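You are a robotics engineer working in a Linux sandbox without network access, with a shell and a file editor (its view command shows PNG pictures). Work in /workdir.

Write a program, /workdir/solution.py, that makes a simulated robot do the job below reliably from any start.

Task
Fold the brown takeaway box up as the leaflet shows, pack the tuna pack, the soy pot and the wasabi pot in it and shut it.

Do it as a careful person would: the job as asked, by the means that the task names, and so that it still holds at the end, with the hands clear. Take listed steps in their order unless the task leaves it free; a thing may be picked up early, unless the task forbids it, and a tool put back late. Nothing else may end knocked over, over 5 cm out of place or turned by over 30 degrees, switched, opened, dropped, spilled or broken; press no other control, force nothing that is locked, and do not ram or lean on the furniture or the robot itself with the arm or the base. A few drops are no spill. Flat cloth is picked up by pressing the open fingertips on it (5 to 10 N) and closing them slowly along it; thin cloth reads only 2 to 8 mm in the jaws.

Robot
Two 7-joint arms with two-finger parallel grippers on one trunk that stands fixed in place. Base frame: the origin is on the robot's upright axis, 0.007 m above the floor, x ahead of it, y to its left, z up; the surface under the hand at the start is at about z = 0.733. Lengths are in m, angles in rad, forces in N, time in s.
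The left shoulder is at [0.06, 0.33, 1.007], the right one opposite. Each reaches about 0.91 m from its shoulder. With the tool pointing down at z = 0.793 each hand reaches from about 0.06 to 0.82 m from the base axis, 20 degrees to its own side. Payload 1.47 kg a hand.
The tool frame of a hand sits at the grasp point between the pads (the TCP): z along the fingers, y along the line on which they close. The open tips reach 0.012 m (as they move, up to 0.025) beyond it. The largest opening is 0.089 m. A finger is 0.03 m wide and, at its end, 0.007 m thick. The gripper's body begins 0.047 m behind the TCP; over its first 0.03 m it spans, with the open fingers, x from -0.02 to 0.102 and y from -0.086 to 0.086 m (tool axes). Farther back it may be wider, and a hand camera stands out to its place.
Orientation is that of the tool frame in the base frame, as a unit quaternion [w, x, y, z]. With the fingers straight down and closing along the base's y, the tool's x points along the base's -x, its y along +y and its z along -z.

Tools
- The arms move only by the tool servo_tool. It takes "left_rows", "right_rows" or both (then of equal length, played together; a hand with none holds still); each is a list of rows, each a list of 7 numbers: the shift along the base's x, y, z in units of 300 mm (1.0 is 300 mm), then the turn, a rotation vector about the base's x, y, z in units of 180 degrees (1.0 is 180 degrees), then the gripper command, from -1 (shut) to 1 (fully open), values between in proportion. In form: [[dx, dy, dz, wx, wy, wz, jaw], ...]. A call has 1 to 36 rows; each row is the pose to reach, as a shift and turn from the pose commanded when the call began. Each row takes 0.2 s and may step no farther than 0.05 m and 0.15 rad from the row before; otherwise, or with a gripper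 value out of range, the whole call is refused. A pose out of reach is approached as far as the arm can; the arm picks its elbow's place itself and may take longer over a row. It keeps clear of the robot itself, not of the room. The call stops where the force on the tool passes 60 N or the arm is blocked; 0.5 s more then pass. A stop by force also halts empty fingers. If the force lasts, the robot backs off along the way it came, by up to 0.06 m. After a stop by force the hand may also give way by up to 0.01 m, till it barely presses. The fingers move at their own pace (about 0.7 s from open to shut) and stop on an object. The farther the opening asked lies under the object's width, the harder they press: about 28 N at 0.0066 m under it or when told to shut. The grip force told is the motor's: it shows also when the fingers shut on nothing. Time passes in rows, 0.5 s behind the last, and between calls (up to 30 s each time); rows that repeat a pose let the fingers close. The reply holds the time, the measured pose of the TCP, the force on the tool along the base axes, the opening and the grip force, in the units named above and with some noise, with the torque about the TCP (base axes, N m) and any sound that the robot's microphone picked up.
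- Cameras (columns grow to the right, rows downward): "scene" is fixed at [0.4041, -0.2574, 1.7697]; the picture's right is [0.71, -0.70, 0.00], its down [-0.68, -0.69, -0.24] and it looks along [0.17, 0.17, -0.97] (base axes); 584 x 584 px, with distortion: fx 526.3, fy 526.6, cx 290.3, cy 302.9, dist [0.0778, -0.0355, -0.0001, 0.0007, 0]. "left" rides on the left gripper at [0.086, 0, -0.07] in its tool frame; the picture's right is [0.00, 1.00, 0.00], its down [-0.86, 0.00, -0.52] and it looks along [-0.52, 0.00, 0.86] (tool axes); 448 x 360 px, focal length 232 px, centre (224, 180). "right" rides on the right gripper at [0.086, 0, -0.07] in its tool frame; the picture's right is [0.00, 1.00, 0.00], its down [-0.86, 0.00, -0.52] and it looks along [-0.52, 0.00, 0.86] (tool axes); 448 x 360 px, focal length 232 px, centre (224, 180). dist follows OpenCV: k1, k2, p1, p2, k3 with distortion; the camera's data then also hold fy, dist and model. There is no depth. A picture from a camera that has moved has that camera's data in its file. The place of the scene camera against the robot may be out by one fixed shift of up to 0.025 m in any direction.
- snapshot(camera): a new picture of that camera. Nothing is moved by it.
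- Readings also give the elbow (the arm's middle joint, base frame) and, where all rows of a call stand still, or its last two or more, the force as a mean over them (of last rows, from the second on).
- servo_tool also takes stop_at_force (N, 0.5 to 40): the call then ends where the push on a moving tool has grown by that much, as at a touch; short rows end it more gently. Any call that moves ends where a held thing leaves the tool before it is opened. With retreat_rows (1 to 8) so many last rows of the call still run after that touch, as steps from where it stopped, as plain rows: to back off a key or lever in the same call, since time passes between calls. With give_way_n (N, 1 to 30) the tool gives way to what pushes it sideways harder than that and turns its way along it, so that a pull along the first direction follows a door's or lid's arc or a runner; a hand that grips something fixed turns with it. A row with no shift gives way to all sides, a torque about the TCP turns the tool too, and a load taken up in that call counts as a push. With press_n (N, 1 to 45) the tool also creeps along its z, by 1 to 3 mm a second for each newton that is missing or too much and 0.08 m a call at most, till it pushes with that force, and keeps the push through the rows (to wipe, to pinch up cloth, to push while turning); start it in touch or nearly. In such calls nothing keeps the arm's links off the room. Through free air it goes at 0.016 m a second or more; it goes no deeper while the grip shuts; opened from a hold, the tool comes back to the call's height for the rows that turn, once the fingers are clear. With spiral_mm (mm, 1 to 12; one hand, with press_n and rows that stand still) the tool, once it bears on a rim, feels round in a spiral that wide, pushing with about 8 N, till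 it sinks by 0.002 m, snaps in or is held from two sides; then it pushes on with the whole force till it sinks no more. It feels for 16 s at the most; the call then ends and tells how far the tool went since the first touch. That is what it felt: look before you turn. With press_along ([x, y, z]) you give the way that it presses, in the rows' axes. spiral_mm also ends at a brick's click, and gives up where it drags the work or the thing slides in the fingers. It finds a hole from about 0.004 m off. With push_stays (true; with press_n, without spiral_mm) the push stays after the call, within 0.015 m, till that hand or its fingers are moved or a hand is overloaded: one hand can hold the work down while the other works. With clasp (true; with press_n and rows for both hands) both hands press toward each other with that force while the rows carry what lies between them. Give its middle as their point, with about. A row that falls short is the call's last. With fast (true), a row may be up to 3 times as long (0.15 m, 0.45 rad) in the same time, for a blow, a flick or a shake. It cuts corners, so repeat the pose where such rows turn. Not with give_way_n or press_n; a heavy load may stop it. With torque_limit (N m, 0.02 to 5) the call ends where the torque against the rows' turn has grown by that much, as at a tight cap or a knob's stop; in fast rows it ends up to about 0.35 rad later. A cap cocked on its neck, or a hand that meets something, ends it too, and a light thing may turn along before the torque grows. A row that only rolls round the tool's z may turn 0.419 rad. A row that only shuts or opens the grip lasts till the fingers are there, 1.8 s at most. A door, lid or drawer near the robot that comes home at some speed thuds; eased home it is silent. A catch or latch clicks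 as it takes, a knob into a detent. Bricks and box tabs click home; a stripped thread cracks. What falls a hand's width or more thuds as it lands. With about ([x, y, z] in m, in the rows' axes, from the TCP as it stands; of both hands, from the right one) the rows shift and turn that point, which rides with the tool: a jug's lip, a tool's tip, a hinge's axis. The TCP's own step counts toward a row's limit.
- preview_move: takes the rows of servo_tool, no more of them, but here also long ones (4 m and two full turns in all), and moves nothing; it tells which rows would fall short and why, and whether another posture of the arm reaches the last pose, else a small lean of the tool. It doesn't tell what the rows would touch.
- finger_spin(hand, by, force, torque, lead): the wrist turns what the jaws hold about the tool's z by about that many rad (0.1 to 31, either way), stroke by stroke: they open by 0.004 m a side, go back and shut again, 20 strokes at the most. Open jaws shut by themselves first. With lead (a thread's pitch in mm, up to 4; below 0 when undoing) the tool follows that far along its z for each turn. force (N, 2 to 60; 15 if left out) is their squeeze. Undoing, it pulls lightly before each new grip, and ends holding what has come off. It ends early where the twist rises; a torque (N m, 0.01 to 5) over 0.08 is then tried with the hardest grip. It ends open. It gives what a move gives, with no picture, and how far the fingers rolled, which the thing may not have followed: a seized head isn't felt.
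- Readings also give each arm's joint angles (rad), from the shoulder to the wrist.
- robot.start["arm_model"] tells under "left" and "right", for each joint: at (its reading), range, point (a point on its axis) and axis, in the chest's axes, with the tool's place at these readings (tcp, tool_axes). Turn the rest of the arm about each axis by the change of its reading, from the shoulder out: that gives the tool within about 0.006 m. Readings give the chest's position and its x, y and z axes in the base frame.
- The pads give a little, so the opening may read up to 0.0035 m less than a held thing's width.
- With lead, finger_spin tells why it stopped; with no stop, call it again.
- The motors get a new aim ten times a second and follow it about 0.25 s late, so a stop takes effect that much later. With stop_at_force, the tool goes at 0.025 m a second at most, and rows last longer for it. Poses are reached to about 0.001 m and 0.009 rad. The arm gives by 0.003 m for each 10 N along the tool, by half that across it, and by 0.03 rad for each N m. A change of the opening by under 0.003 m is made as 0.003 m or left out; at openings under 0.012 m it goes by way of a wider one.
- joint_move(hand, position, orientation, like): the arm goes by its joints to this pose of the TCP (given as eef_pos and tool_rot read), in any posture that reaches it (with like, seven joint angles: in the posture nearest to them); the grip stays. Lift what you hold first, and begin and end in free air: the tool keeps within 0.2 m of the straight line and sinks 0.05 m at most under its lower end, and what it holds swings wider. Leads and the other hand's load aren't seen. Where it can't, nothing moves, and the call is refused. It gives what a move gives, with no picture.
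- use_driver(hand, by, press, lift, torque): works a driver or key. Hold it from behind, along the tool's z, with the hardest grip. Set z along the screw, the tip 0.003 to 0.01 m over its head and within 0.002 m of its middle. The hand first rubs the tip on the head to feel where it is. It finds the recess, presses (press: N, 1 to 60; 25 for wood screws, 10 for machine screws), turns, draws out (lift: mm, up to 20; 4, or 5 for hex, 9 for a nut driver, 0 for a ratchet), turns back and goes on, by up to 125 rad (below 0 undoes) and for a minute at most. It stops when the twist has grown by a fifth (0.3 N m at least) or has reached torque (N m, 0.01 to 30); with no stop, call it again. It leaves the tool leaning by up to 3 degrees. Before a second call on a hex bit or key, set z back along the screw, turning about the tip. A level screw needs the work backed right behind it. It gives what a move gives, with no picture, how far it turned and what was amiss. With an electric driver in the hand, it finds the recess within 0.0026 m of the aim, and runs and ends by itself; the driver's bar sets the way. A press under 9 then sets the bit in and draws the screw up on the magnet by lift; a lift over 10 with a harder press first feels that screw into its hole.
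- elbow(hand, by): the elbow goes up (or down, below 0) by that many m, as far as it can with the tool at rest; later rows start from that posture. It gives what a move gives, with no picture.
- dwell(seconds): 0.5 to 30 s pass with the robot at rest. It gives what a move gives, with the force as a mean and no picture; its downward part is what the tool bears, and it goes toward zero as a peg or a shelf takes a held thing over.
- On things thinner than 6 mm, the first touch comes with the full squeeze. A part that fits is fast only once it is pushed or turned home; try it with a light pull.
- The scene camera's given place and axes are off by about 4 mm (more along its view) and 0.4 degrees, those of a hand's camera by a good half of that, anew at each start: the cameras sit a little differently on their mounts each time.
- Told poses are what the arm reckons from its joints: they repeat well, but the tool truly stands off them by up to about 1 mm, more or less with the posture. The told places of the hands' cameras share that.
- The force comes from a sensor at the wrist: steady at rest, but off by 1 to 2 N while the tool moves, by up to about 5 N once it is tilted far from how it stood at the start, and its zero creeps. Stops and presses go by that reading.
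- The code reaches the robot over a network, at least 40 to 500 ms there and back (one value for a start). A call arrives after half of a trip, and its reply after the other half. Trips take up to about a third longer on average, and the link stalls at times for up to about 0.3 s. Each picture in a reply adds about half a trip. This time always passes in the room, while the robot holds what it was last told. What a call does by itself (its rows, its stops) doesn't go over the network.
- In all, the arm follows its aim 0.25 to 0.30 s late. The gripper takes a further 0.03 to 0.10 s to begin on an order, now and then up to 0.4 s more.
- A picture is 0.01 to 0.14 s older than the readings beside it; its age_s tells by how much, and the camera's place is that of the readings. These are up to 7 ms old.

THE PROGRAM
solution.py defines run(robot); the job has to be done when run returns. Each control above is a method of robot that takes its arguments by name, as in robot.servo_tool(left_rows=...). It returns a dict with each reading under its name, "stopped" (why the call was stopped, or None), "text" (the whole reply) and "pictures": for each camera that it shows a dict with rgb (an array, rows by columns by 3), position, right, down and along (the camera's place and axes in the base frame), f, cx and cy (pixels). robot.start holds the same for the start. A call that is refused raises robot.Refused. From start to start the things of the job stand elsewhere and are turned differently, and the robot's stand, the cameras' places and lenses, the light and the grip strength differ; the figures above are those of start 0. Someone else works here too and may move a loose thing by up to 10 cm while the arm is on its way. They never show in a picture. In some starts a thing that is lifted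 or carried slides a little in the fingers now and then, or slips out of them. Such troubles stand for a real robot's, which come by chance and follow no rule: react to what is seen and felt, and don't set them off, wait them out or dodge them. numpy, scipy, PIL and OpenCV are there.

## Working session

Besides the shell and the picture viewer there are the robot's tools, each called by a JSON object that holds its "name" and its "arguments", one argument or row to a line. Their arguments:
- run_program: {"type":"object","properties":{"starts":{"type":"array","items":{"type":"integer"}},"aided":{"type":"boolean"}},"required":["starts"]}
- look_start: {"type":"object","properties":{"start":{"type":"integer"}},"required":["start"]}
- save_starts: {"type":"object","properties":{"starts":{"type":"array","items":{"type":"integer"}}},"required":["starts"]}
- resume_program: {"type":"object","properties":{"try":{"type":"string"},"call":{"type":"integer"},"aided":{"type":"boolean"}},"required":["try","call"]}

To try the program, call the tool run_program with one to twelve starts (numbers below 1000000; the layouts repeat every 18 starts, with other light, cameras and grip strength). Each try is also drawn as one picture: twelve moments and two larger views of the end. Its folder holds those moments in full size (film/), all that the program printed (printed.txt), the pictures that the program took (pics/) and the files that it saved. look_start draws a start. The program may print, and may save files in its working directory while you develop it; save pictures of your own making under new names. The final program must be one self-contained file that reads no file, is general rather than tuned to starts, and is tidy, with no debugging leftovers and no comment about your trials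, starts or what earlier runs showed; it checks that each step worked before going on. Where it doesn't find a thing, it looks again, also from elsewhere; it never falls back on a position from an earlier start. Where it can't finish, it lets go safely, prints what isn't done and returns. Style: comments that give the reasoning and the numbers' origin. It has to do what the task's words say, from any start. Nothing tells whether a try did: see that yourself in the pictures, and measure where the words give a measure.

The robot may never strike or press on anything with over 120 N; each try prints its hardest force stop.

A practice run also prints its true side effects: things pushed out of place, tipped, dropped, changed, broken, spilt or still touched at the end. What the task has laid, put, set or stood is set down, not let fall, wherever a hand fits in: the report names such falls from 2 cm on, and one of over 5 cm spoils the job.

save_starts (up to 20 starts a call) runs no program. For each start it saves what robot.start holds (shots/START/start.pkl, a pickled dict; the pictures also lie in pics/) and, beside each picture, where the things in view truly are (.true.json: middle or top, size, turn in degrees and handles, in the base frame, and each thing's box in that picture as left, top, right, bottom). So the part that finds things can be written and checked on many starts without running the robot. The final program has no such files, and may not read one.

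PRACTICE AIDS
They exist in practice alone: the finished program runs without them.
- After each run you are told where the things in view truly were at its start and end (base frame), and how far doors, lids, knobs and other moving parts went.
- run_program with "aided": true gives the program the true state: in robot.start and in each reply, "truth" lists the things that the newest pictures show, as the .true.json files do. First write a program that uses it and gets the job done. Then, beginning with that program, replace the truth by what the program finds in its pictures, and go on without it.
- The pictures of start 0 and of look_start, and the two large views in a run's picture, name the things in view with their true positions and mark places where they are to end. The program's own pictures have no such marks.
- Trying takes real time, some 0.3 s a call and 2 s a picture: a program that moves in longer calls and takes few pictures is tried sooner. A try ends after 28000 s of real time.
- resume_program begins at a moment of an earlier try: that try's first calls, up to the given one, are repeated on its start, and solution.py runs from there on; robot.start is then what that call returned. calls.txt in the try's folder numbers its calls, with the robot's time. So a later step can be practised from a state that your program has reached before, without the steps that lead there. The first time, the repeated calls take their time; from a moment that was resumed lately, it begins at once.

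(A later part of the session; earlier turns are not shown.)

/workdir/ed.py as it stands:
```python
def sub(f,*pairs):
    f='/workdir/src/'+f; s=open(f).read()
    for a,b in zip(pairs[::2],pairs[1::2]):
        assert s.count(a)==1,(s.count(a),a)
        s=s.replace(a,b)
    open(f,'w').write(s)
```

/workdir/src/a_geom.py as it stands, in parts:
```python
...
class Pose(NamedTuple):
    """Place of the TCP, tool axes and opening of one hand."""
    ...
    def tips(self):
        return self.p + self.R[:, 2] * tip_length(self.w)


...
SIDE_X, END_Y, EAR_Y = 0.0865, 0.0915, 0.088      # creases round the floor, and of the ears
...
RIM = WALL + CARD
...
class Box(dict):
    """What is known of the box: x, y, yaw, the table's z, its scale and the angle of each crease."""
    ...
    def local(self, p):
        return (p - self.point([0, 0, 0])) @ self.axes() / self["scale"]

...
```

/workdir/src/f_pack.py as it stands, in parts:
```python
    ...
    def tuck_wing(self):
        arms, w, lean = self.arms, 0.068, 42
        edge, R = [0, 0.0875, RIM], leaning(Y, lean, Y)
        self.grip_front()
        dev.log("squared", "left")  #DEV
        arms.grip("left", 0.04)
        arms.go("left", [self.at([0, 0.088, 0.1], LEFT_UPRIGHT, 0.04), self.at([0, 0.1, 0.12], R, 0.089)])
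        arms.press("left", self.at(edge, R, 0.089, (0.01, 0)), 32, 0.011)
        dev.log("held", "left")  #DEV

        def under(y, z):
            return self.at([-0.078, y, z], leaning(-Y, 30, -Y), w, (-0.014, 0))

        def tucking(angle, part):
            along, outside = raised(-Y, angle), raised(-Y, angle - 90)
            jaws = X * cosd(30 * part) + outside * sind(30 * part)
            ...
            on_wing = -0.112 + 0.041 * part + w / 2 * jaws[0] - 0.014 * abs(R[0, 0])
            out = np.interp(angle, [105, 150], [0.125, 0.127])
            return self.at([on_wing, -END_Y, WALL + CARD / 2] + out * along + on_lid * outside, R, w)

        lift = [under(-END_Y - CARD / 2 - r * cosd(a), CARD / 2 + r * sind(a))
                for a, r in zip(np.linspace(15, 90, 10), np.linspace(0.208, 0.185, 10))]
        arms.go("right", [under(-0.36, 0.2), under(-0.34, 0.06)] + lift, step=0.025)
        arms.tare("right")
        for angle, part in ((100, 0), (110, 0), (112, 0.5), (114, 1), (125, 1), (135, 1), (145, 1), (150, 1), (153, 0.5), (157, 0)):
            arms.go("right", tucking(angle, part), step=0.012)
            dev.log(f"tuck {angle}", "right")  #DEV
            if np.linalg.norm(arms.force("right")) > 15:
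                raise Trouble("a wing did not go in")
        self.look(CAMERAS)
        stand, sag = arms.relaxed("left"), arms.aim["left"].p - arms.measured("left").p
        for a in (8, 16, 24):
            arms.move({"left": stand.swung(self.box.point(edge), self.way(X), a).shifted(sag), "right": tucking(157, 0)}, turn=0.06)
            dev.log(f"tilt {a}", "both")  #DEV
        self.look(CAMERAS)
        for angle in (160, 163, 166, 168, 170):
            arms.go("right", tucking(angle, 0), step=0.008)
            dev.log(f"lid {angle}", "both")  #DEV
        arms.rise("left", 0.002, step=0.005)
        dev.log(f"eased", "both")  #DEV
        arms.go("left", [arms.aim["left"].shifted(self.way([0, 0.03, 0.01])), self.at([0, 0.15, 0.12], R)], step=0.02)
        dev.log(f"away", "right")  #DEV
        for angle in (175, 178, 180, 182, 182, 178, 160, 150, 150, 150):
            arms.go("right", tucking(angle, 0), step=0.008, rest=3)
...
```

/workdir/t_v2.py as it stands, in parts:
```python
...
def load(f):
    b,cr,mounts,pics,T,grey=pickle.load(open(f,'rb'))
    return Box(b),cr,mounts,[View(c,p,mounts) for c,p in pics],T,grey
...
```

View /workdir/v/m.png

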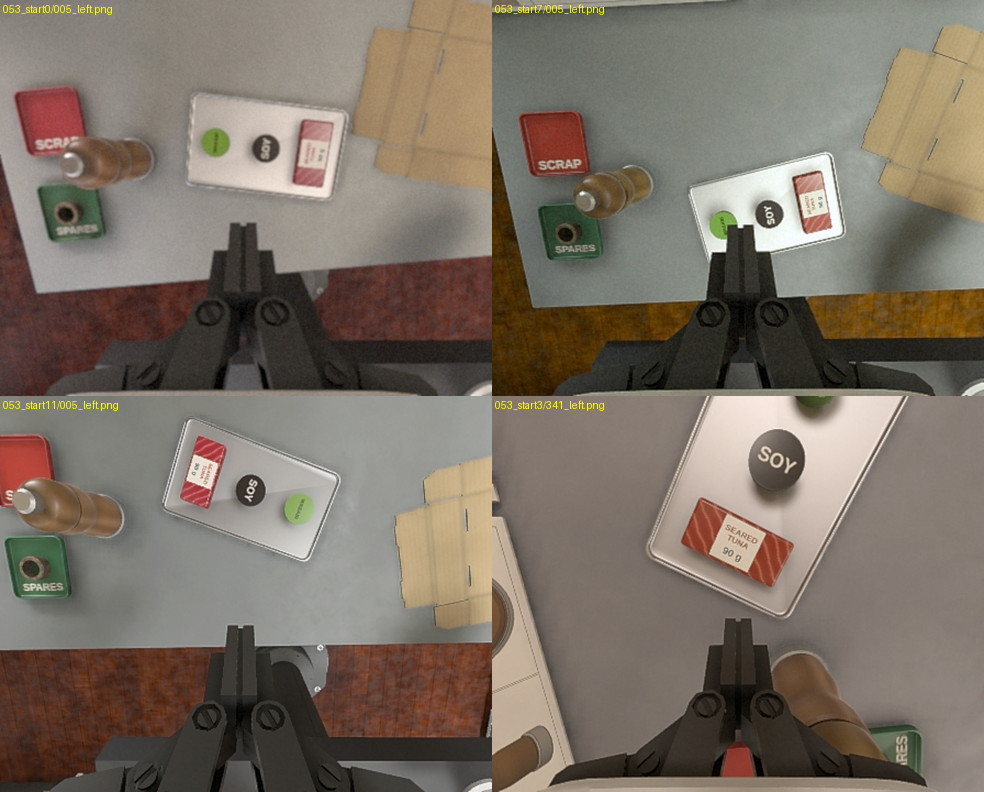

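{"name": "resume_program", "arguments": {
  "try": "055_start5",
  "call": 337,
  "aided": true
}}

```text
start 5: the program ran to its end; ended at 662 s after 19 calls; force stops 0; side effects: takeaway front is still touched; takeaway roll is still touched; takeaway lid is still touched; takeaway right dust is still touched; picture: runs/057_start5/film.png
truly, at the start (base frame, m): brown takeaway box middle [0.553, -0.114, 0.751], turned -152.0 degrees; tuna pack middle [0.662, 0.31, 0.763], turned 132.0 degrees; brown takeaway box inside top [0.554, -0.115, 0.753], turned -152.0 degrees; soy pot middle [0.609, 0.262, 0.763], turned 132.0 degrees; wasabi pot middle [0.554, 0.212, 0.763], turned 132.0 degrees; brown takeaway box right side middle [0.454, -0.167, 0.751], turned to 0.0 degrees (shut 90.0, open 0.0); brown takeaway box right front ear middle [0.399, -0.064, 0.751], turned to -0.0 degrees (shut 90.0, open 0.0); brown takeaway box right back ear middle [0.51, -0.27, 0.751], turned to 0.1 degrees (shut 90.0, open 0.0); brown takeaway box front wall middle [0.497, -0.011, 0.751], turned to 0.1 degrees (shut 90.0, open 0.0); brown takeaway box wall top middle [0.483, 0.015, 0.751], turned to 0.0 degrees (shut 90.0, open 0.0); brown takeaway box back wall middle [0.609, -0.217, 0.751], turned to 0.0 degrees (shut 90.0, open 0.0); grinder nut middle [0.519, 0.488, 0.903], turned -83.0 degrees; brown takeaway box inner wall middle [0.47, 0.04, 0.751], turned to 0.0 degrees (shut 90.0, open 0.0); grinder head middle [0.519, 0.488, 0.875], turned -83.0 degrees; order tray middle [0.609, 0.262, 0.753], turned 132.0 degrees; brown takeaway box left side middle [0.652, -0.06, 0.751], turned to 0.0 degrees (shut 90.0, open 0.0)
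truly, at the end (base frame, m): brown takeaway box middle [0.501, -0.147, 0.77], turned -171.0 degrees; tuna pack middle [0.467, -0.149, 0.781], turned 100.0 degrees; brown takeaway box wall top middle [0.485, -0.052, 0.802], turned to 87.4 degrees (shut 90.0, open 0.0); brown takeaway box right lid wing middle [0.414, -0.156, 0.877], turned to 76.1 degrees (shut 90.0, open 0.0); brown takeaway box front wall middle [0.485, -0.053, 0.776], turned to 90.5 degrees (shut 90.0, open 0.0); brown takeaway box inner wall middle [0.486, -0.06, 0.778], turned to 91.8 degrees (shut 90.0, open 0.0); brown takeaway box lid middle [0.502, -0.155, 0.891], turned to 40.4 degrees (shut 90.0, open 0.0); brown takeaway box lid flap middle [0.488, -0.069, 0.931], turned to 68.4 degrees (shut 90.0, open 0.0); brown takeaway box right side middle [0.414, -0.156, 0.795], turned to 89.1 degrees (shut 90.0, open 0.0); brown takeaway box right back ear middle [0.455, -0.231, 0.813], turned to 100.3 degrees (shut 90.0, open 0.0); brown takeaway box left side middle [0.585, -0.127, 0.795], turned to 89.7 degrees (shut 90.0, open 0.0); brown takeaway box back wall middle [0.514, -0.229, 0.814], turned to 90.9 degrees (shut 90.0, open 0.0); brown takeaway box left back ear middle [0.571, -0.212, 0.812], turned to 99.9 degrees (shut 90.0, open 0.0); order tray middle [0.625, 0.265, 0.753], turned 132.0 degrees
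truly, parts that move: brown takeaway box right side turns from 90 (shut) to 0 (open) degrees: 0 at the start, 0 to 90 on the way, 89.1 at the end; brown takeaway box right front ear turns from 90 (shut) to 0 (open) degrees: -0 at the start, -0 to -0 on the way, -0 at the end; brown takeaway box right back ear turns from 90 (shut) to 0 (open) degrees: 0.1 at the start, 0.1 to 100.3 on the way, 100.3 at the end; brown takeaway box front wall turns from 90 (shut) to 0 (open) degrees: 0.1 at the start, 0.1 to 90.5 on the way, 90.5 at the end; brown takeaway box wall top turns from 90 (shut) to 0 (open) degrees: 0 at the start, 0 to 87.6 on the way, 87.4 at the end; brown takeaway box back wall turns from 90 (shut) to 0 (open) degrees: 0 at the start, 0 to 90.9 on the way, 90.9 at the end; brown takeaway box inner wall turns from 90 (shut) to 0 (open) degrees: 0 at the start, 0 to 93 on the way, 91.8 at the end; brown takeaway box left side turns from 90 (shut) to 0 (open) degrees: 0 at the start, 0 to 89.8 on the way, 89.7 at the end
```

```bash
cd /workdir; ./L tuck_wing . 170 | tail -40
```

```text
runs/057_start5
== tuck_wing call 337 t 627
339 squared L e(0,0,1) F(0.5,1.1,3.1) w9.7 box(0.3,0.1,-0.0,-0.4) bac=20 fbe=94 ffe=90 fs=90 fw=94 fla=68 fro=90 inn=93 nbe=93 nfe=90 ns=90 nw=52 top=88
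346 held L e(5,-3,15) F(-1.0,1.6,26.2) w89.6 box(0.3,-0.9,-0.0,-0.4) 
348 tuck 100 R e(-1,0,-0) F(0.1,-0.5,-0.6) w68.0 box(0.3,-0.9,-0.0,-0.4) bac=91 lid=9
349 tuck 110 R e(-0,-1,-1) F(0.1,-1.1,-0.4) w68.0 box(1.3,-0.8,-0.0,-0.4) lid=19
350 tuck 112 R e(-1,-0,1) F(-0.1,-1.0,-0.3) w68.0 box(1.3,-0.8,-0.0,-0.4) lid=21 nw=58
351 tuck 114 R e(-1,-0,0) F(-2.1,-1.4,0.1) w68.3 box(16.4,-11.7,9.0,6.6,tilt 5) lid=32 nw=76
352 tuck 125 R e(-2,-1,2) F(-6.1,-3.6,4.0) w69.7 box(22.4,-13.6,14.9,8.6,tilt 9) lid=40
353 tuck 135 R e(-0,-4,9) F(-8.6,-9.7,15.8) w74.5 box(30.3,-13.5,18.9,9.6,tilt 12) nbe=99
353 TROUBLE a wing did not go in L e(8,5,6) F(2.9,7.7,9.5) w89.1 R e(-0,-4,9) F(-8.6,-9.7,15.8) w74.5 box(30.3,-13.5,18.9,9.6,tilt 12) 
== end call 356 t 661
```

```bash
cd /workdir && cat > t_tip.py <<'E'
from t_v2 import *
np.set_printoptions(precision=1)
for d,a,b,w in (('055_start5',340,348,.06),('056_start5',340,349,.06),('057_start5',343,351,.089)):
    box=Box(pickle.load(open(f'runs/{d}/state_tuck_wing.pkl','rb'))[1]['box'])
    for n,r,A in pickle.load(open(f'runs/{d}/trace.pkl','rb')):
        if a<=n<=a+3 or b-1<=n<=b:
            q=r['left_tool_rot']; R=Rotation.from_quat(q[1:]+q[:1]).as_matrix(); P=Pose(np.array(r['left_eef_pos']),R,w)
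            F=np.array(r['left_ft_force']); M=np.array(r['left_ft_torque'])-np.cross(P.tips()-P.p,F)
            print(d[:3],n,'tip',(box.local(P.tips())-[0,0,RIM])*1e3,'lean',round(np.degrees(np.arcsin(-R[1,2])),1),'F',F,'M',M*100)
E
python3 t_tip.py
```

```text
055 340 tip [10.4 90.9 -1.5] lean 24.8 F [0.4 0.2 0.6] M [-0.9  7.8 -6.4]
055 341 tip [10.1 89.3 -1.5] lean 24.9 F [ 1.6 -0.4  2.5] M [ 1.  11.1 -6.4]
055 342 tip [11.8 87.6 -3. ] lean 25.8 F [-5.6  4.  26.9] M [ -3.7  69.6 -12.7]
055 343 tip [10.4 87.4 -3.1] lean 26.0 F [-3.2  1.5 27.6] M [-9.1 44.1  6. ]
055 347 tip [10.6 87.5 -3.1] lean 25.9 F [-2.8  1.5 27.2] M [-9.5 40.9  0.6]
055 348 tip [13.5 89.  -3.1] lean 25.9 F [ 0.8  1.2 24.8] M [-4.2 18.6 17.2]
056 340 tip [10.2 82.3  6.4] lean 42.0 F [0.7 0.  0.2] M [ 3.3  7.1 -7. ]
056 341 tip [10.3 81.2  6.1] lean 42.0 F [1.1 0.3 2.1] M [ 4.5 13.7 -9.6]
056 342 tip [11.3 79.4  5.1] lean 42.3 F [-4.7  5.3 31.6] M [ 32.   72.6 -14.1]
056 343 tip [10.4 85.5 -0.7] lean 42.2 F [-0.8  4.7 17.3] M [ 2.4 17.8 -3.9]
056 348 tip [12.5 86.9 -3.5] lean 42.1 F [0.8 2.1 2.7] M [-7.5 -2.6 -4.2]
056 349 tip [13.2 85.7 -4.1] lean 42.2 F [ 3.   3.3 12.5] M [ -6.3 -37.9   9.6]
057 343 tip [ 0.1 80.8  8.5] lean 41.9 F [ 0.6  0.3 -0.5] M [-9.7  6.6 -7.5]
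057 344 tip [ 0.4 79.7  8.5] lean 41.9 F [0.  0.6 1.8] M [-6.1  5.  -5. ]
057 345 tip [ 1.  77.8  8.3] lean 42.2 F [-6.9  5.5 34.2] M [35.6 56.1  1.9]
057 346 tip [ 0.1 80.4  6.6] lean 42.4 F [-0.4  1.6 25.4] M [21.9 34.6 -5.7]
057 350 tip [ 0.  80.8  6.3] lean 42.2 F [-0.3  1.9 23.8] M [16.2 24.7 -6.7]
057 351 tip [ 0.7 84.7 -2.7] lean 42.0 F [2.6 2.7 7.4] M [ -4.3 -32.5   5.8]
```

```bash
cd /workdir && python3 - <<'E'
from ed import sub
sub('f_pack.py','0.068, 42','0.068, 20','[0, 0.0875, RIM]','[-0.02, END_Y, RIM]','R, 0.089, (0.01, 0)), 32','R, 0.089, (0.001, 0)), 42',
'((100, 0), (110, 0), (112, 0.5), (114, 1), (125, 1), (135, 1), (145, 1), (150, 1), (153, 0.5), (157, 0))','((100, 0), (118, 0), (120, 0.5), (122, 1), (130, 1), (138, 1), (147, 1), (148, 0.5), (149, 0))',
'''        for a in (8, 16, 24):
''','''        sag *= 0.35
        for a in (-10, 0, 10, 20):
''','tucking(157, 0)','tucking(158, 0)','(160, 163, 166, 168, 170)','(160, 163, 166, 169, 172)')
E
./mk press_lid 055_start5 tuck_wing
```

```text
/workdir/runs/055_start5 call 337
```

{"name": "resume_program", "arguments": {
  "try": "055_start5",
  "call": 337,
  "aided": true
}}

```text
start 5: the program ran to its end; ended at 665 s after 20 calls; force stops 0; side effects: takeaway front is still touched; takeaway roll is still touched; takeaway lid is still touched; takeaway flap is still touched; takeaway right dust is still touched; picture: runs/058_start5/film.png
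truly, at the start (base frame, m): brown takeaway box middle [0.553, -0.114, 0.751], turned -152.0 degrees; tuna pack middle [0.662, 0.31, 0.763], turned 132.0 degrees; brown takeaway box inside top [0.554, -0.115, 0.753], turned -152.0 degrees; soy pot middle [0.609, 0.262, 0.763], turned 132.0 degrees; wasabi pot middle [0.554, 0.212, 0.763], turned 132.0 degrees; brown takeaway box right side middle [0.454, -0.167, 0.751], turned to 0.0 degrees (shut 90.0, open 0.0); brown takeaway box right front ear middle [0.399, -0.064, 0.751], turned to -0.0 degrees (shut 90.0, open 0.0); brown takeaway box right back ear middle [0.51, -0.27, 0.751], turned to 0.1 degrees (shut 90.0, open 0.0); brown takeaway box front wall middle [0.497, -0.011, 0.751], turned to 0.1 degrees (shut 90.0, open 0.0); brown takeaway box wall top middle [0.483, 0.015, 0.751], turned to 0.0 degrees (shut 90.0, open 0.0); brown takeaway box back wall middle [0.609, -0.217, 0.751], turned to 0.0 degrees (shut 90.0, open 0.0); grinder nut middle [0.519, 0.488, 0.903], turned -83.0 degrees; brown takeaway box inner wall middle [0.47, 0.04, 0.751], turned to 0.0 degrees (shut 90.0, open 0.0); grinder head middle [0.519, 0.488, 0.875], turned -83.0 degrees; order tray middle [0.609, 0.262, 0.753], turned 132.0 degrees; brown takeaway box left side middle [0.652, -0.06, 0.751], turned to 0.0 degrees (shut 90.0, open 0.0)
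truly, at the end (base frame, m): brown takeaway box middle [0.475, -0.136, 0.751], turned 179.0 degrees; tuna pack middle [0.442, -0.135, 0.762], turned 89.0 degrees; soy pot middle [0.508, -0.167, 0.762], turned 90.0 degrees; brown takeaway box wall top middle [0.477, -0.047, 0.802], turned to 87.5 degrees (shut 90.0, open 0.0); brown takeaway box front wall middle [0.477, -0.044, 0.777], turned to 89.4 degrees (shut 90.0, open 0.0); brown takeaway box inner wall middle [0.477, -0.051, 0.777], turned to 91.7 degrees (shut 90.0, open 0.0); brown takeaway box right lid wing middle [0.396, -0.147, 0.839], turned to 98.7 degrees (shut 90.0, open 0.0); brown takeaway box lid middle [0.475, -0.163, 0.853], turned to 59.4 degrees (shut 90.0, open 0.0); brown takeaway box lid flap middle [0.476, -0.072, 0.905], turned to 34.4 degrees (shut 90.0, open 0.0); brown takeaway box right side middle [0.389, -0.135, 0.777], turned to 90.0 degrees (shut 90.0, open 0.0); brown takeaway box right back ear middle [0.416, -0.222, 0.777], turned to 92.6 degrees (shut 90.0, open 0.0); brown takeaway box left lid wing middle [0.556, -0.15, 0.839], turned to 93.6 degrees (shut 90.0, open 0.0); brown takeaway box left side middle [0.562, -0.137, 0.777], turned to 89.7 degrees (shut 90.0, open 0.0); brown takeaway box back wall middle [0.474, -0.23, 0.777], turned to 84.2 degrees (shut 90.0, open 0.0); brown takeaway box left back ear middle [0.532, -0.223, 0.777], turned to 93.5 degrees (shut 90.0, open 0.0); order tray middle [0.625, 0.265, 0.753], turned 132.0 degrees
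truly, parts that move: brown takeaway box right side turns from 90 (shut) to 0 (open) degrees: 0 at the start, 0 to 90 on the way, 90 at the end; brown takeaway box right front ear turns from 90 (shut) to 0 (open) degrees: -0 at the start, -0 to -0 on the way, -0 at the end; brown takeaway box right back ear turns from 90 (shut) to 0 (open) degrees: 0.1 at the start, 0.1 to 92.6 on the way, 92.6 at the end; brown takeaway box front wall turns from 90 (shut) to 0 (open) degrees: 0.1 at the start, 0.1 to 90.5 on the way, 89.4 at the end; brown takeaway box wall top turns from 90 (shut) to 0 (open) degrees: 0 at the start, 0 to 87.6 on the way, 87.5 at the end; brown takeaway box back wall turns from 90 (shut) to 0 (open) degrees: 0 at the start, 0 to 90.6 on the way, 84.2 at the end; brown takeaway box inner wall turns from 90 (shut) to 0 (open) degrees: 0 at the start, 0 to 93 on the way, 91.7 at the end; brown takeaway box left side turns from 90 (shut) to 0 (open) degrees: 0 at the start, 0 to 89.8 on the way, 89.7 at the end
```

```bash
cd /workdir; ./L tuck_wing . 170 | tail -40
```

```text
runs/058_start5
== tuck_wing call 337 t 627
339 squared L e(0,0,1) F(0.4,1.4,2.4) w9.7 box(0.3,0.1,-0.0,-0.4) bac=20 fbe=94 ffe=90 fs=90 fw=94 fla=68 fro=90 inn=93 nbe=93 nfe=90 ns=90 nw=52 top=88
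346 held L e(7,-6,25) F(-2.6,0.8,39.9) w89.6 box(3.3,-3.8,-0.0,-0.4) 
348 tuck 100 R e(-0,-1,0) F(-0.1,-0.1,-0.6) w68.3 box(4.3,-2.8,-0.0,-0.4) bac=91 lid=10
349 tuck 118 R e(-0,-1,-0) F(0.0,-1.2,-0.6) w68.3 box(4.3,-2.8,1.0,-0.4) lid=27
350 tuck 120 R e(-0,-0,0) F(-0.4,-0.7,-0.5) w68.3 box(4.3,-2.8,1.0,-0.4) lid=29
351 tuck 122 R e(-3,0,-1) F(-5.5,-0.9,-0.2) w69.7 box(4.3,-2.8,1.0,-0.4,tilt 1) lid=36 nw=100
352 tuck 130 R e(-2,-0,-1) F(-5.2,-1.1,-0.3) w69.1 box(4.3,-2.8,2.0,-0.4,tilt 1) lid=44
353 tuck 138 R e(-1,-2,1) F(-3.7,-5.8,3.3) w69.9 box(4.3,-2.8,-0.0,-0.4) fla=60 lid=46
354 tuck 147 R e(-1,-9,3) F(-3.7,-14.3,5.5) w70.7 box(4.3,-2.8,-0.0,-0.4) bac=84 fla=34 lid=59
354 TROUBLE a wing did not go in L e(8,1,21) F(-5.4,14.7,34.6) w91.3 R e(-1,-9,3) F(-3.7,-14.3,5.5) w70.7 box(4.3,-2.8,-0.0,-0.4) 
== end call 357 t 664
```

```bash
cd /workdir && ls && wc -l src/*.py && cat mk L tr.py ed.py
```

```text
L
L2
bak
dev
ed.py
kin.py
mk
mont.py
pics
rect.py
runs
shots
solution.py
src
start0
t_draw.py
t_f.py
t_ik.py
t_it.py
t_out.py
t_out2.py
t_ov.py
t_reach.py
t_tip.py
t_v1.py
t_v2.py
t_v3.py
t_v4.py
t_v5.py
tab.py
tab2.py
tr.py
v
  205 src/a_geom.py
  229 src/b_vision.py
  148 src/c_arms.py
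  164 src/d_job.py
  347 src/e_fold.py
   94 src/f_pack.py
   11 src/g_run.py
   73 src/z_dev.py
 1271 total
#!/usr/bin/env python3
"""mk [last] [try first]: dev build; mk final: clean build"""
import sys,glob,base64,pickle
a=sys.argv[1:]
src=''.join(open(f).read() for f in sorted(glob.glob('/workdir/src/[a-y]*.py')))
if a==['final']:
    src=''.join(l for l in src.splitlines(True) if not l.rstrip().endswith('#DEV'))
else:
    last=a[0] if a else None; st=first=None
    if len(a)>1:
        first=a[2]; d=glob.glob(f'/workdir/runs/{a[1]}*')[0]; b=open(f'{d}/state_{first}.pkl','rb').read(); st=base64.b64encode(b); print(d,'call',pickle.loads(b)[0])
    src+=open('/workdir/src/z_dev.py').read()+f'STATE={st!r}\nFIRST={first!r}\nLAST={last!r}\n'
compile(src,'solution.py','exec'); open('/workdir/solution.py','w').write(src)
#!/bin/bash
# L [fromstep] [grep] [width]
n=${N:-$(ls runs | tail -1 | cut -c1-3)}; for d in runs/${n}*; do echo $d; sed -n "/^== ${1:-}/,\$p" $d/log.txt | grep -e "${2:-.}" | sed -e 's/stopped in row \([0-9]*\) (\(.\).* hand): the held thing.*/held \2 \1/' -e 's/ +-([^)]*)//' -e 's/ w0.0//g' -e 's/\(^== .* t [0-9]*\).*/\1/' | cut -c1-${3:-200}; done
import pickle,sys,numpy as np
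T=pickle.load(open(f'runs/{sys.argv[1]}/trace.pkl','rb')); a,b=int(sys.argv[2]),int(sys.argv[3]); keys=sys.argv[4].split(',')
ab=lambda k:''.join(w[0] for w in k.split()) if ' ' in k else k[:3]
for n,r,A in T:
    if a<=n<=b: A={ab(k):v for k,v in A.items()}; print(n,r['t'],' '.join(f'{k}={A.get(k)}' for k in keys),*[r[h+'_ft_force'] for h in ('left','right')])
def sub(f,*pairs):
    f='/workdir/src/'+f; s=open(f).read()
    for a,b in zip(pairs[::2],pairs[1::2]):
        assert s.count(a)==1,(s.count(a),a)
        s=s.replace(a,b)
    open(f,'w').write(s)
```

```bash
cd /workdir && cat src/a_geom.py src/c_arms.py
```

```text
"""Fold the takeaway box, pack the tuna pack, the soy pot and the wasabi pot, and shut it.

The card springs back: a crease keeps about 0.6 of the angle it was bent to. Panels that have
to stand by themselves are therefore bent far past the upright, one hand holding the work while
the other folds. One lid wing is left springy on purpose: its friction keeps the lid shut.

Lengths are in m, angles in degrees. The box's own axes have their origin on the table under the
middle of its floor, with x to its far side, y to its front wall and z up.
"""
import re
from typing import NamedTuple

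import cv2
import numpy as np
from scipy.optimize import least_squares
from scipy.spatial.transform import Rotation

X, Y, Z = np.eye(3)
HANDS = ("left", "right")
CAMERAS = HANDS + ("scene",)


class Trouble(Exception):
    """A step did not come out as it should."""


# ---------------------------------------------------------------------------------- geometry

def sind(angle):
    return np.sin(np.radians(angle))


def cosd(angle):
    return np.cos(np.radians(angle))


def unit(v):
    return np.asarray(v, float) / np.linalg.norm(v, axis=-1, keepdims=True)


def dot(a, b):
    return np.sum(a * b, axis=-1)


def wrap(angle, period=360):
    return (angle + period / 2) % period - period / 2


def rot(axis, angle):
    return cv2.Rodrigues(unit(axis) * np.radians(angle))[0]


def raised(direction, angle):
    """A level direction turned upward."""
    return direction * cosd(angle) + Z * sind(angle)


def frame(fingers, camera):
    """Tool axes with the fingers pointing one way and the hand's camera to one side."""
    z = unit(fingers)
    x = unit(camera - z * (camera @ z))
    return np.column_stack([x, np.cross(z, x), z])


def leaning(toward, angle, camera):
    """Tool axes with the fingers down and the wrist leaning over toward a side."""
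    return frame(-Z * cosd(angle) - unit(toward) * sind(angle), camera)


def tip_length(opening):
    """How far the fingertips reach past the TCP: they swing on links 55 mm long."""
    return np.sqrt(0.055 ** 2 - (opening / 2 - 0.009) ** 2) - 0.0295


class Pose(NamedTuple):
    """Place of the TCP, tool axes and opening of one hand."""
    p: np.ndarray
    R: np.ndarray
    w: float

    def shifted(self, by):
        return self._replace(p=self.p + by)

    def opened(self, w):
        return self._replace(w=w)

    def swung(self, pivot, axis, angle):
        turn = rot(axis, angle)
        return Pose(pivot + turn @ (self.p - pivot), turn @ self.R, self.w)

    def tips(self):
        return self.p + self.R[:, 2] * tip_length(self.w)


def tips_at(point, R, w=0.0, spot=(0, 0)):
    """The pose that brings a spot of the fingertips (tool x, y from their middle) to a point."""
    return Pose(point - R @ [*spot, tip_length(w)], R, w)


# ----------------------------------------------------------------------------------- the box

# The cut of the blank, measured on pictures of it; its scale is fitted anew in each run.
CARD = 0.003
SIDE_X, END_Y, EAR_Y = 0.0865, 0.0915, 0.088      # creases round the floor, and of the ears
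WALL, LID, WING_X, TUCK = 0.0512, 0.1728, 0.082, 0.042   # TUCK: depth of the wings and the flap
RIM = WALL + CARD
NEAR, FAR = -1, 1
SIDE_NAME = {NEAR: "near", FAR: "far"}


class Panel(NamedTuple):
    parent: str
    outward: np.ndarray     # across its crease, in the flat blank
    crease: float           # how far out that crease lies
    outline: np.ndarray     # convex, counter-clockwise


def cut_blank():
    def panel(parent, outward, crease, corners):
        hull = cv2.convexHull(np.float32(corners))[:, 0]
        return Panel(parent, outward, crease, np.column_stack([hull, np.full(len(hull), CARD / 2)]))

    def strip(parent, way, y0, y1, half0, half1):
        corners = [(s * half, way * y) for s in (-1, 1) for half, y in ((half0, y0), (half1, y1))]
        return panel(parent, way * Y, y0, corners)

    top, end = END_Y + WALL, END_Y + WALL + LID
    panels = {"floor": strip("", 1, -END_Y, END_Y, SIDE_X, SIDE_X),
              "front": strip("floor", 1, END_Y, top, SIDE_X, SIDE_X),
              "top": strip("front", 1, top, 0.1494, 0.084, 0.084),
              "inner": strip("top", 1, 0.1494, 0.199, 0.084, 0.0815),
              "back": strip("floor", -1, END_Y, top, SIDE_X, SIDE_X),
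              "lid": strip("back", -1, top, end, WING_X, WING_X),
              "flap": strip("lid", -1, end, end + TUCK, 0.077, 0.066)}
    ear = np.array([(0.089, EAR_Y), (0.089, 0.147), (0.125, 0.147), (0.135, 0.128), (0.135, EAR_Y)])
    wing = np.array([(WING_X, 0.149), (0.092, 0.153), (0.102, 0.162), (0.113, 0.175),
                     (0.124, 0.194), (0.124, 0.295), (WING_X, 0.309)])
    for s, name in SIDE_NAME.items():
        corners = [(s * x, y) for x in (SIDE_X, SIDE_X + WALL) for y in (-EAR_Y, EAR_Y)]
        panels[name + " side"] = panel("floor", s * X, SIDE_X, corners)
        panels[name + " front ear"] = panel(name + " side", Y, EAR_Y, ear * (s, 1))
        panels[name + " back ear"] = panel(name + " side", -Y, EAR_Y, ear * (s, -1))
        panels[name + " wing"] = panel("lid", s * X, WING_X, wing * (s, -1))
    return panels


def sample_edges(panels, gap=0.005):
    """Points along all edges of all panels: the panel's number, the place, the edge's direction."""
    numbers, places, directions = [], [], []
    for number, panel in enumerate(panels.values()):
        for a, b in zip(panel.outline, np.roll(panel.outline, -1, axis=0)):
            count = int(np.linalg.norm(b - a) / gap)
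            for t in (np.arange(count) + 0.5) / count:
                numbers.append(number)
                places.append(a + (b - a) * t)
                directions.append(unit(b - a))
    return np.array(numbers), np.array(places), np.array(directions)


PANELS = cut_blank()
EDGE_PANEL, EDGE_PLACE, EDGE_DIRECTION = sample_edges(PANELS)


class Box(dict):
    """What is known of the box: x, y, yaw, the table's z, its scale and the angle of each crease."""

    def axes(self):
        return rot(Z, self["yaw"])

    def point(self, p):
        return [self["x"], self["y"], self["z"]] + self["scale"] * np.asarray(p, float) @ self.axes().T

    def local(self, p):
        return (p - self.point([0, 0, 0])) @ self.axes() / self["scale"]

    def placements(self):
        """For each panel the matrix and shift that take it from the flat blank to the base frame."""
        placed = {"floor": (self["scale"] * self.axes(), self.point([0, 0, 0]))}
        for name, panel in PANELS.items():
            if panel.parent:
                M, shift = placed[panel.parent]
                fold = rot(np.cross(panel.outward, Z), self[name])
                crease = panel.outward * panel.crease + Z * CARD / 2
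                placed[name] = (M @ fold, shift + M @ (crease - fold @ crease))
        return placed

    def edges(self):
        """The edge samples in the base frame: places, directions and their panels' normals."""
        M, shift = (np.array(part)[EDGE_PANEL] for part in zip(*self.placements().values()))
        return (np.einsum("nij,nj->ni", M, EDGE_PLACE) + shift,
                np.einsum("nij,nj->ni", M, EDGE_DIRECTION), M[:, :, 2])

    def covers(self, eye, points):
        """Whether the lines of sight from the eye through the points meet card."""
        met = np.zeros(len(points), bool)
        for name, (M, shift) in self.placements().items():
            back = np.linalg.inv(M)
            origin, rays = back @ (eye - shift), (points - eye) @ back.T
            reach = (CARD / 2 - origin[2]) / (rays[:, 2] + 1e-12)
            outline = PANELS[name].outline
            inward = np.cross(Z, np.roll(outline, -1, axis=0) - outline)
            depth = (origin + reach[:, None] * rays) @ inward.T - dot(outline, inward)
            met |= (reach > 0) & (depth >= 0).all(axis=1)
        return met


# -------------------------------------------------------------------------------------- arms

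FINGER_WIDE, FINGER_THICK = 0.015, 0.007    # half a finger's width; its thickness at the tip
STIFFNESS = 1700                            # N/m by which an arm gives way, at its stiffest
SHOULDER = {"left": np.array([0.06, 0.33]), "right": np.array([0.06, -0.33])}


def turn_between(a, b):
    return Rotation.from_matrix(b.R @ a.R.T).as_rotvec()


def between(a, b, t):
    turn = Rotation.from_rotvec(turn_between(a, b) * t).as_matrix()
    return Pose(a.p + (b.p - a.p) * t, turn @ a.R, a.w + (b.w - a.w) * t)


def straight_rows(start, end, step, turn):
    """Rows that take both hands from one pair of poses to the next in short enough steps."""
    count = max(max(np.linalg.norm(end[h].p - start[h].p) / step,
                    np.linalg.norm(turn_between(start[h], end[h])) / turn) for h in HANDS)
    count = max(1, int(np.ceil(count)))
    return [{h: between(start[h], end[h], (i + 1) / count) for h in HANDS} for i in range(count)]


class Arms:
    """Moves the hands through poses, and keeps track of where they are aimed and what they feel."""

    def __init__(self, robot):
        self.robot, self.reply = robot, robot.start
        self.aim = {hand: self.measured(hand) for hand in HANDS}
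        self.told = dict(self.aim)      # what the robot counts rows from; a stop resets it
        self.zero = {hand: np.zeros(3) for hand in HANDS}
        self.clicks = 0

    def measured(self, hand):
        w, x, y, z = self.reply[hand + "_tool_rot"]
        return Pose(np.array(self.reply[hand + "_eef_pos"]), Rotation.from_quat([x, y, z, w]).as_matrix(),
                    self.reply[hand + "_opening"])

    def force(self, hand):
        return np.array(self.reply[hand + "_ft_force"]) - self.zero[hand]

    def tare(self, hand):
        """The force reading drifts with the hand's tilt, so it is zeroed in free air before use."""
        self.zero[hand] = np.array(self.reply[hand + "_ft_force"])

    def relaxed(self, hand):
        """Where the hand truly is, without the push that its aim adds."""
        return self.measured(hand).opened(self.aim[hand].w)

    def move(self, ways, step=0.04, turn=0.13, rest=0.0, touch=None):
        """Takes each hand in `ways` through its poses, leg by leg together, and rests there for
        some seconds. A hand without poses keeps its aim, and so its push. With `touch` (N) the
        move ends at a touch, and tells whether there was one."""
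        moving = list(ways)
        ways = {h: [way] if isinstance(way, Pose) else list(way) for h, way in {**self.aim, **ways}.items()}
        rows = [self.aim]
        for leg in range(max(map(len, ways.values()))):
            end = {hand: way[min(leg, len(way) - 1)] for hand, way in ways.items()}
            rows += straight_rows(rows[-1], end, step, turn)
        rows = rows[1:] + rows[-1:] * round(rest / 0.2)
        while rows:
            rows = straight_rows(self.told, rows[0], 0.049, 0.149) + rows[1:]
            done, stopped = self.play(rows[:36], touch)
            if "as much as was asked" in stopped:
                self.aim.update({hand: self.told[hand] for hand in moving})
                return True
            if stopped and "held thing" not in stopped:     # the steps check their grips themselves
                self.aim = dict(self.told)
                raise Trouble(stopped)
            rows = rows[done:]
            if stopped:     # the stop has taken all push away: it is built up again first
                rows = [self.aim] * 3 + rows
        return False

    def play(self, rows, touch):
        """One call of the servo tool; gives how many rows ran and why it stopped."""
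        arguments = {"stop_at_force": touch} if touch else {}
        for hand, told in self.told.items():
            arguments[hand + "_rows"] = [
                np.r_[(row[hand].p - told.p) / 0.3, turn_between(told, row[hand]) / np.pi,
                      np.clip(row[hand].w / 0.0445 - 1, -1, 1)].tolist() for row in rows]
        self.reply = self.robot.servo_tool(**arguments)
        text, stopped = self.reply["text"], self.reply["stopped"] or ""
        self.clicks += sum(line.count("click") for line in text.splitlines() if line.startswith("heard"))
        stopped = stopped or "".join(re.findall(r".*out of reach.*", text))
        row = re.search(r"row (\d+)", stopped)
        done = int(row.group(1)) if row else len(rows)
        self.aim = dict(rows[done - 1])
        self.told = {hand: self.relaxed(hand) if stopped else self.aim[hand] for hand in HANDS}
        return done, stopped

    def go(self, hand, way, **how):
        return self.move({hand: way}, **how)

    def rise(self, hand, by, **how):
        self.go(hand, self.relaxed(hand).shifted(by * Z), **how)

    def grip(self, hand, w):
        """Sets the opening, and gives the one that the fingers reach."""
        self.go(hand, self.aim[hand].opened(w), rest=0.8)
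        return self.measured(hand).w

    def squeeze(self, hand, force):
        """Squeezes for a moment harder than a plain grip does, and gives the opening afterwards.
        The only tool that sets the squeeze also rolls the wrist; the least roll is asked and undone."""
        self.reply = self.robot.finger_spin(hand=hand, by=-0.1, force=force)
        self.told = {either: self.measured(either) for either in HANDS}
        return self.grip(hand, 0)

    def push(self, forces):
        """Aims hands that are in touch so much deeper that they push with these forces."""
        for _ in range(2):
            self.move({hand: self.aim[hand].shifted((wanted + self.force(hand)) / STIFFNESS)
                       for hand, wanted in forces.items()}, step=0.005, rest=0.4)

    def touch_down(self, hand, pose, above=0.015):
        """Lowers the hand onto what should be at this pose; gives how much higher it was met."""
        self.go(hand, pose.shifted(above * Z), rest=0.4)
        self.tare(hand)
        while self.go(hand, pose.shifted(-max(0.01, 0.8 * above) * Z), step=0.0015, touch=2):
            height = self.measured(hand).p[2] - pose.p[2]
            # The force is unsteady in motion; a true touch still shows at rest, a little deeper.
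            self.go(hand, pose.shifted((height - 0.0012) * Z), rest=0.2)
            if self.force(hand)[2] > 1:
                return height
        raise Trouble(f"the {hand} hand met nothing where it was to touch down")

    def press(self, hand, pose, force=20, above=0.015):
        self.touch_down(hand, pose, above)
        self.push({hand: -force * Z})

    def unwind(self, hand, pose):
        """Goes to a pose in the plain posture, elbow up and no twist in the arm, from which all
        the later moves stay inside the joints' ranges."""
        side = 1 if hand == "right" else -1
        dx, dy = pose.p[:2] - SHOULDER[hand]
        heading = np.arctan2(dy, dx)
        roll = wrap(np.arctan2(pose.R[1, 0], pose.R[0, 0]) - heading, 2 * np.pi)
        self.reply = self.robot.joint_move(
            hand=hand, position=pose.p.tolist(),
            orientation=np.roll(Rotation.from_matrix(pose.R).as_quat(), 1).tolist(),
            like=np.array([side * heading, 0.2, 0, 1.9, 0, 1.0, -side * roll]).tolist())
        self.aim[hand] = self.told[hand] = self.relaxed(hand)
        if self.reply["stopped"]:
            raise Trouble(self.reply["stopped"])
```

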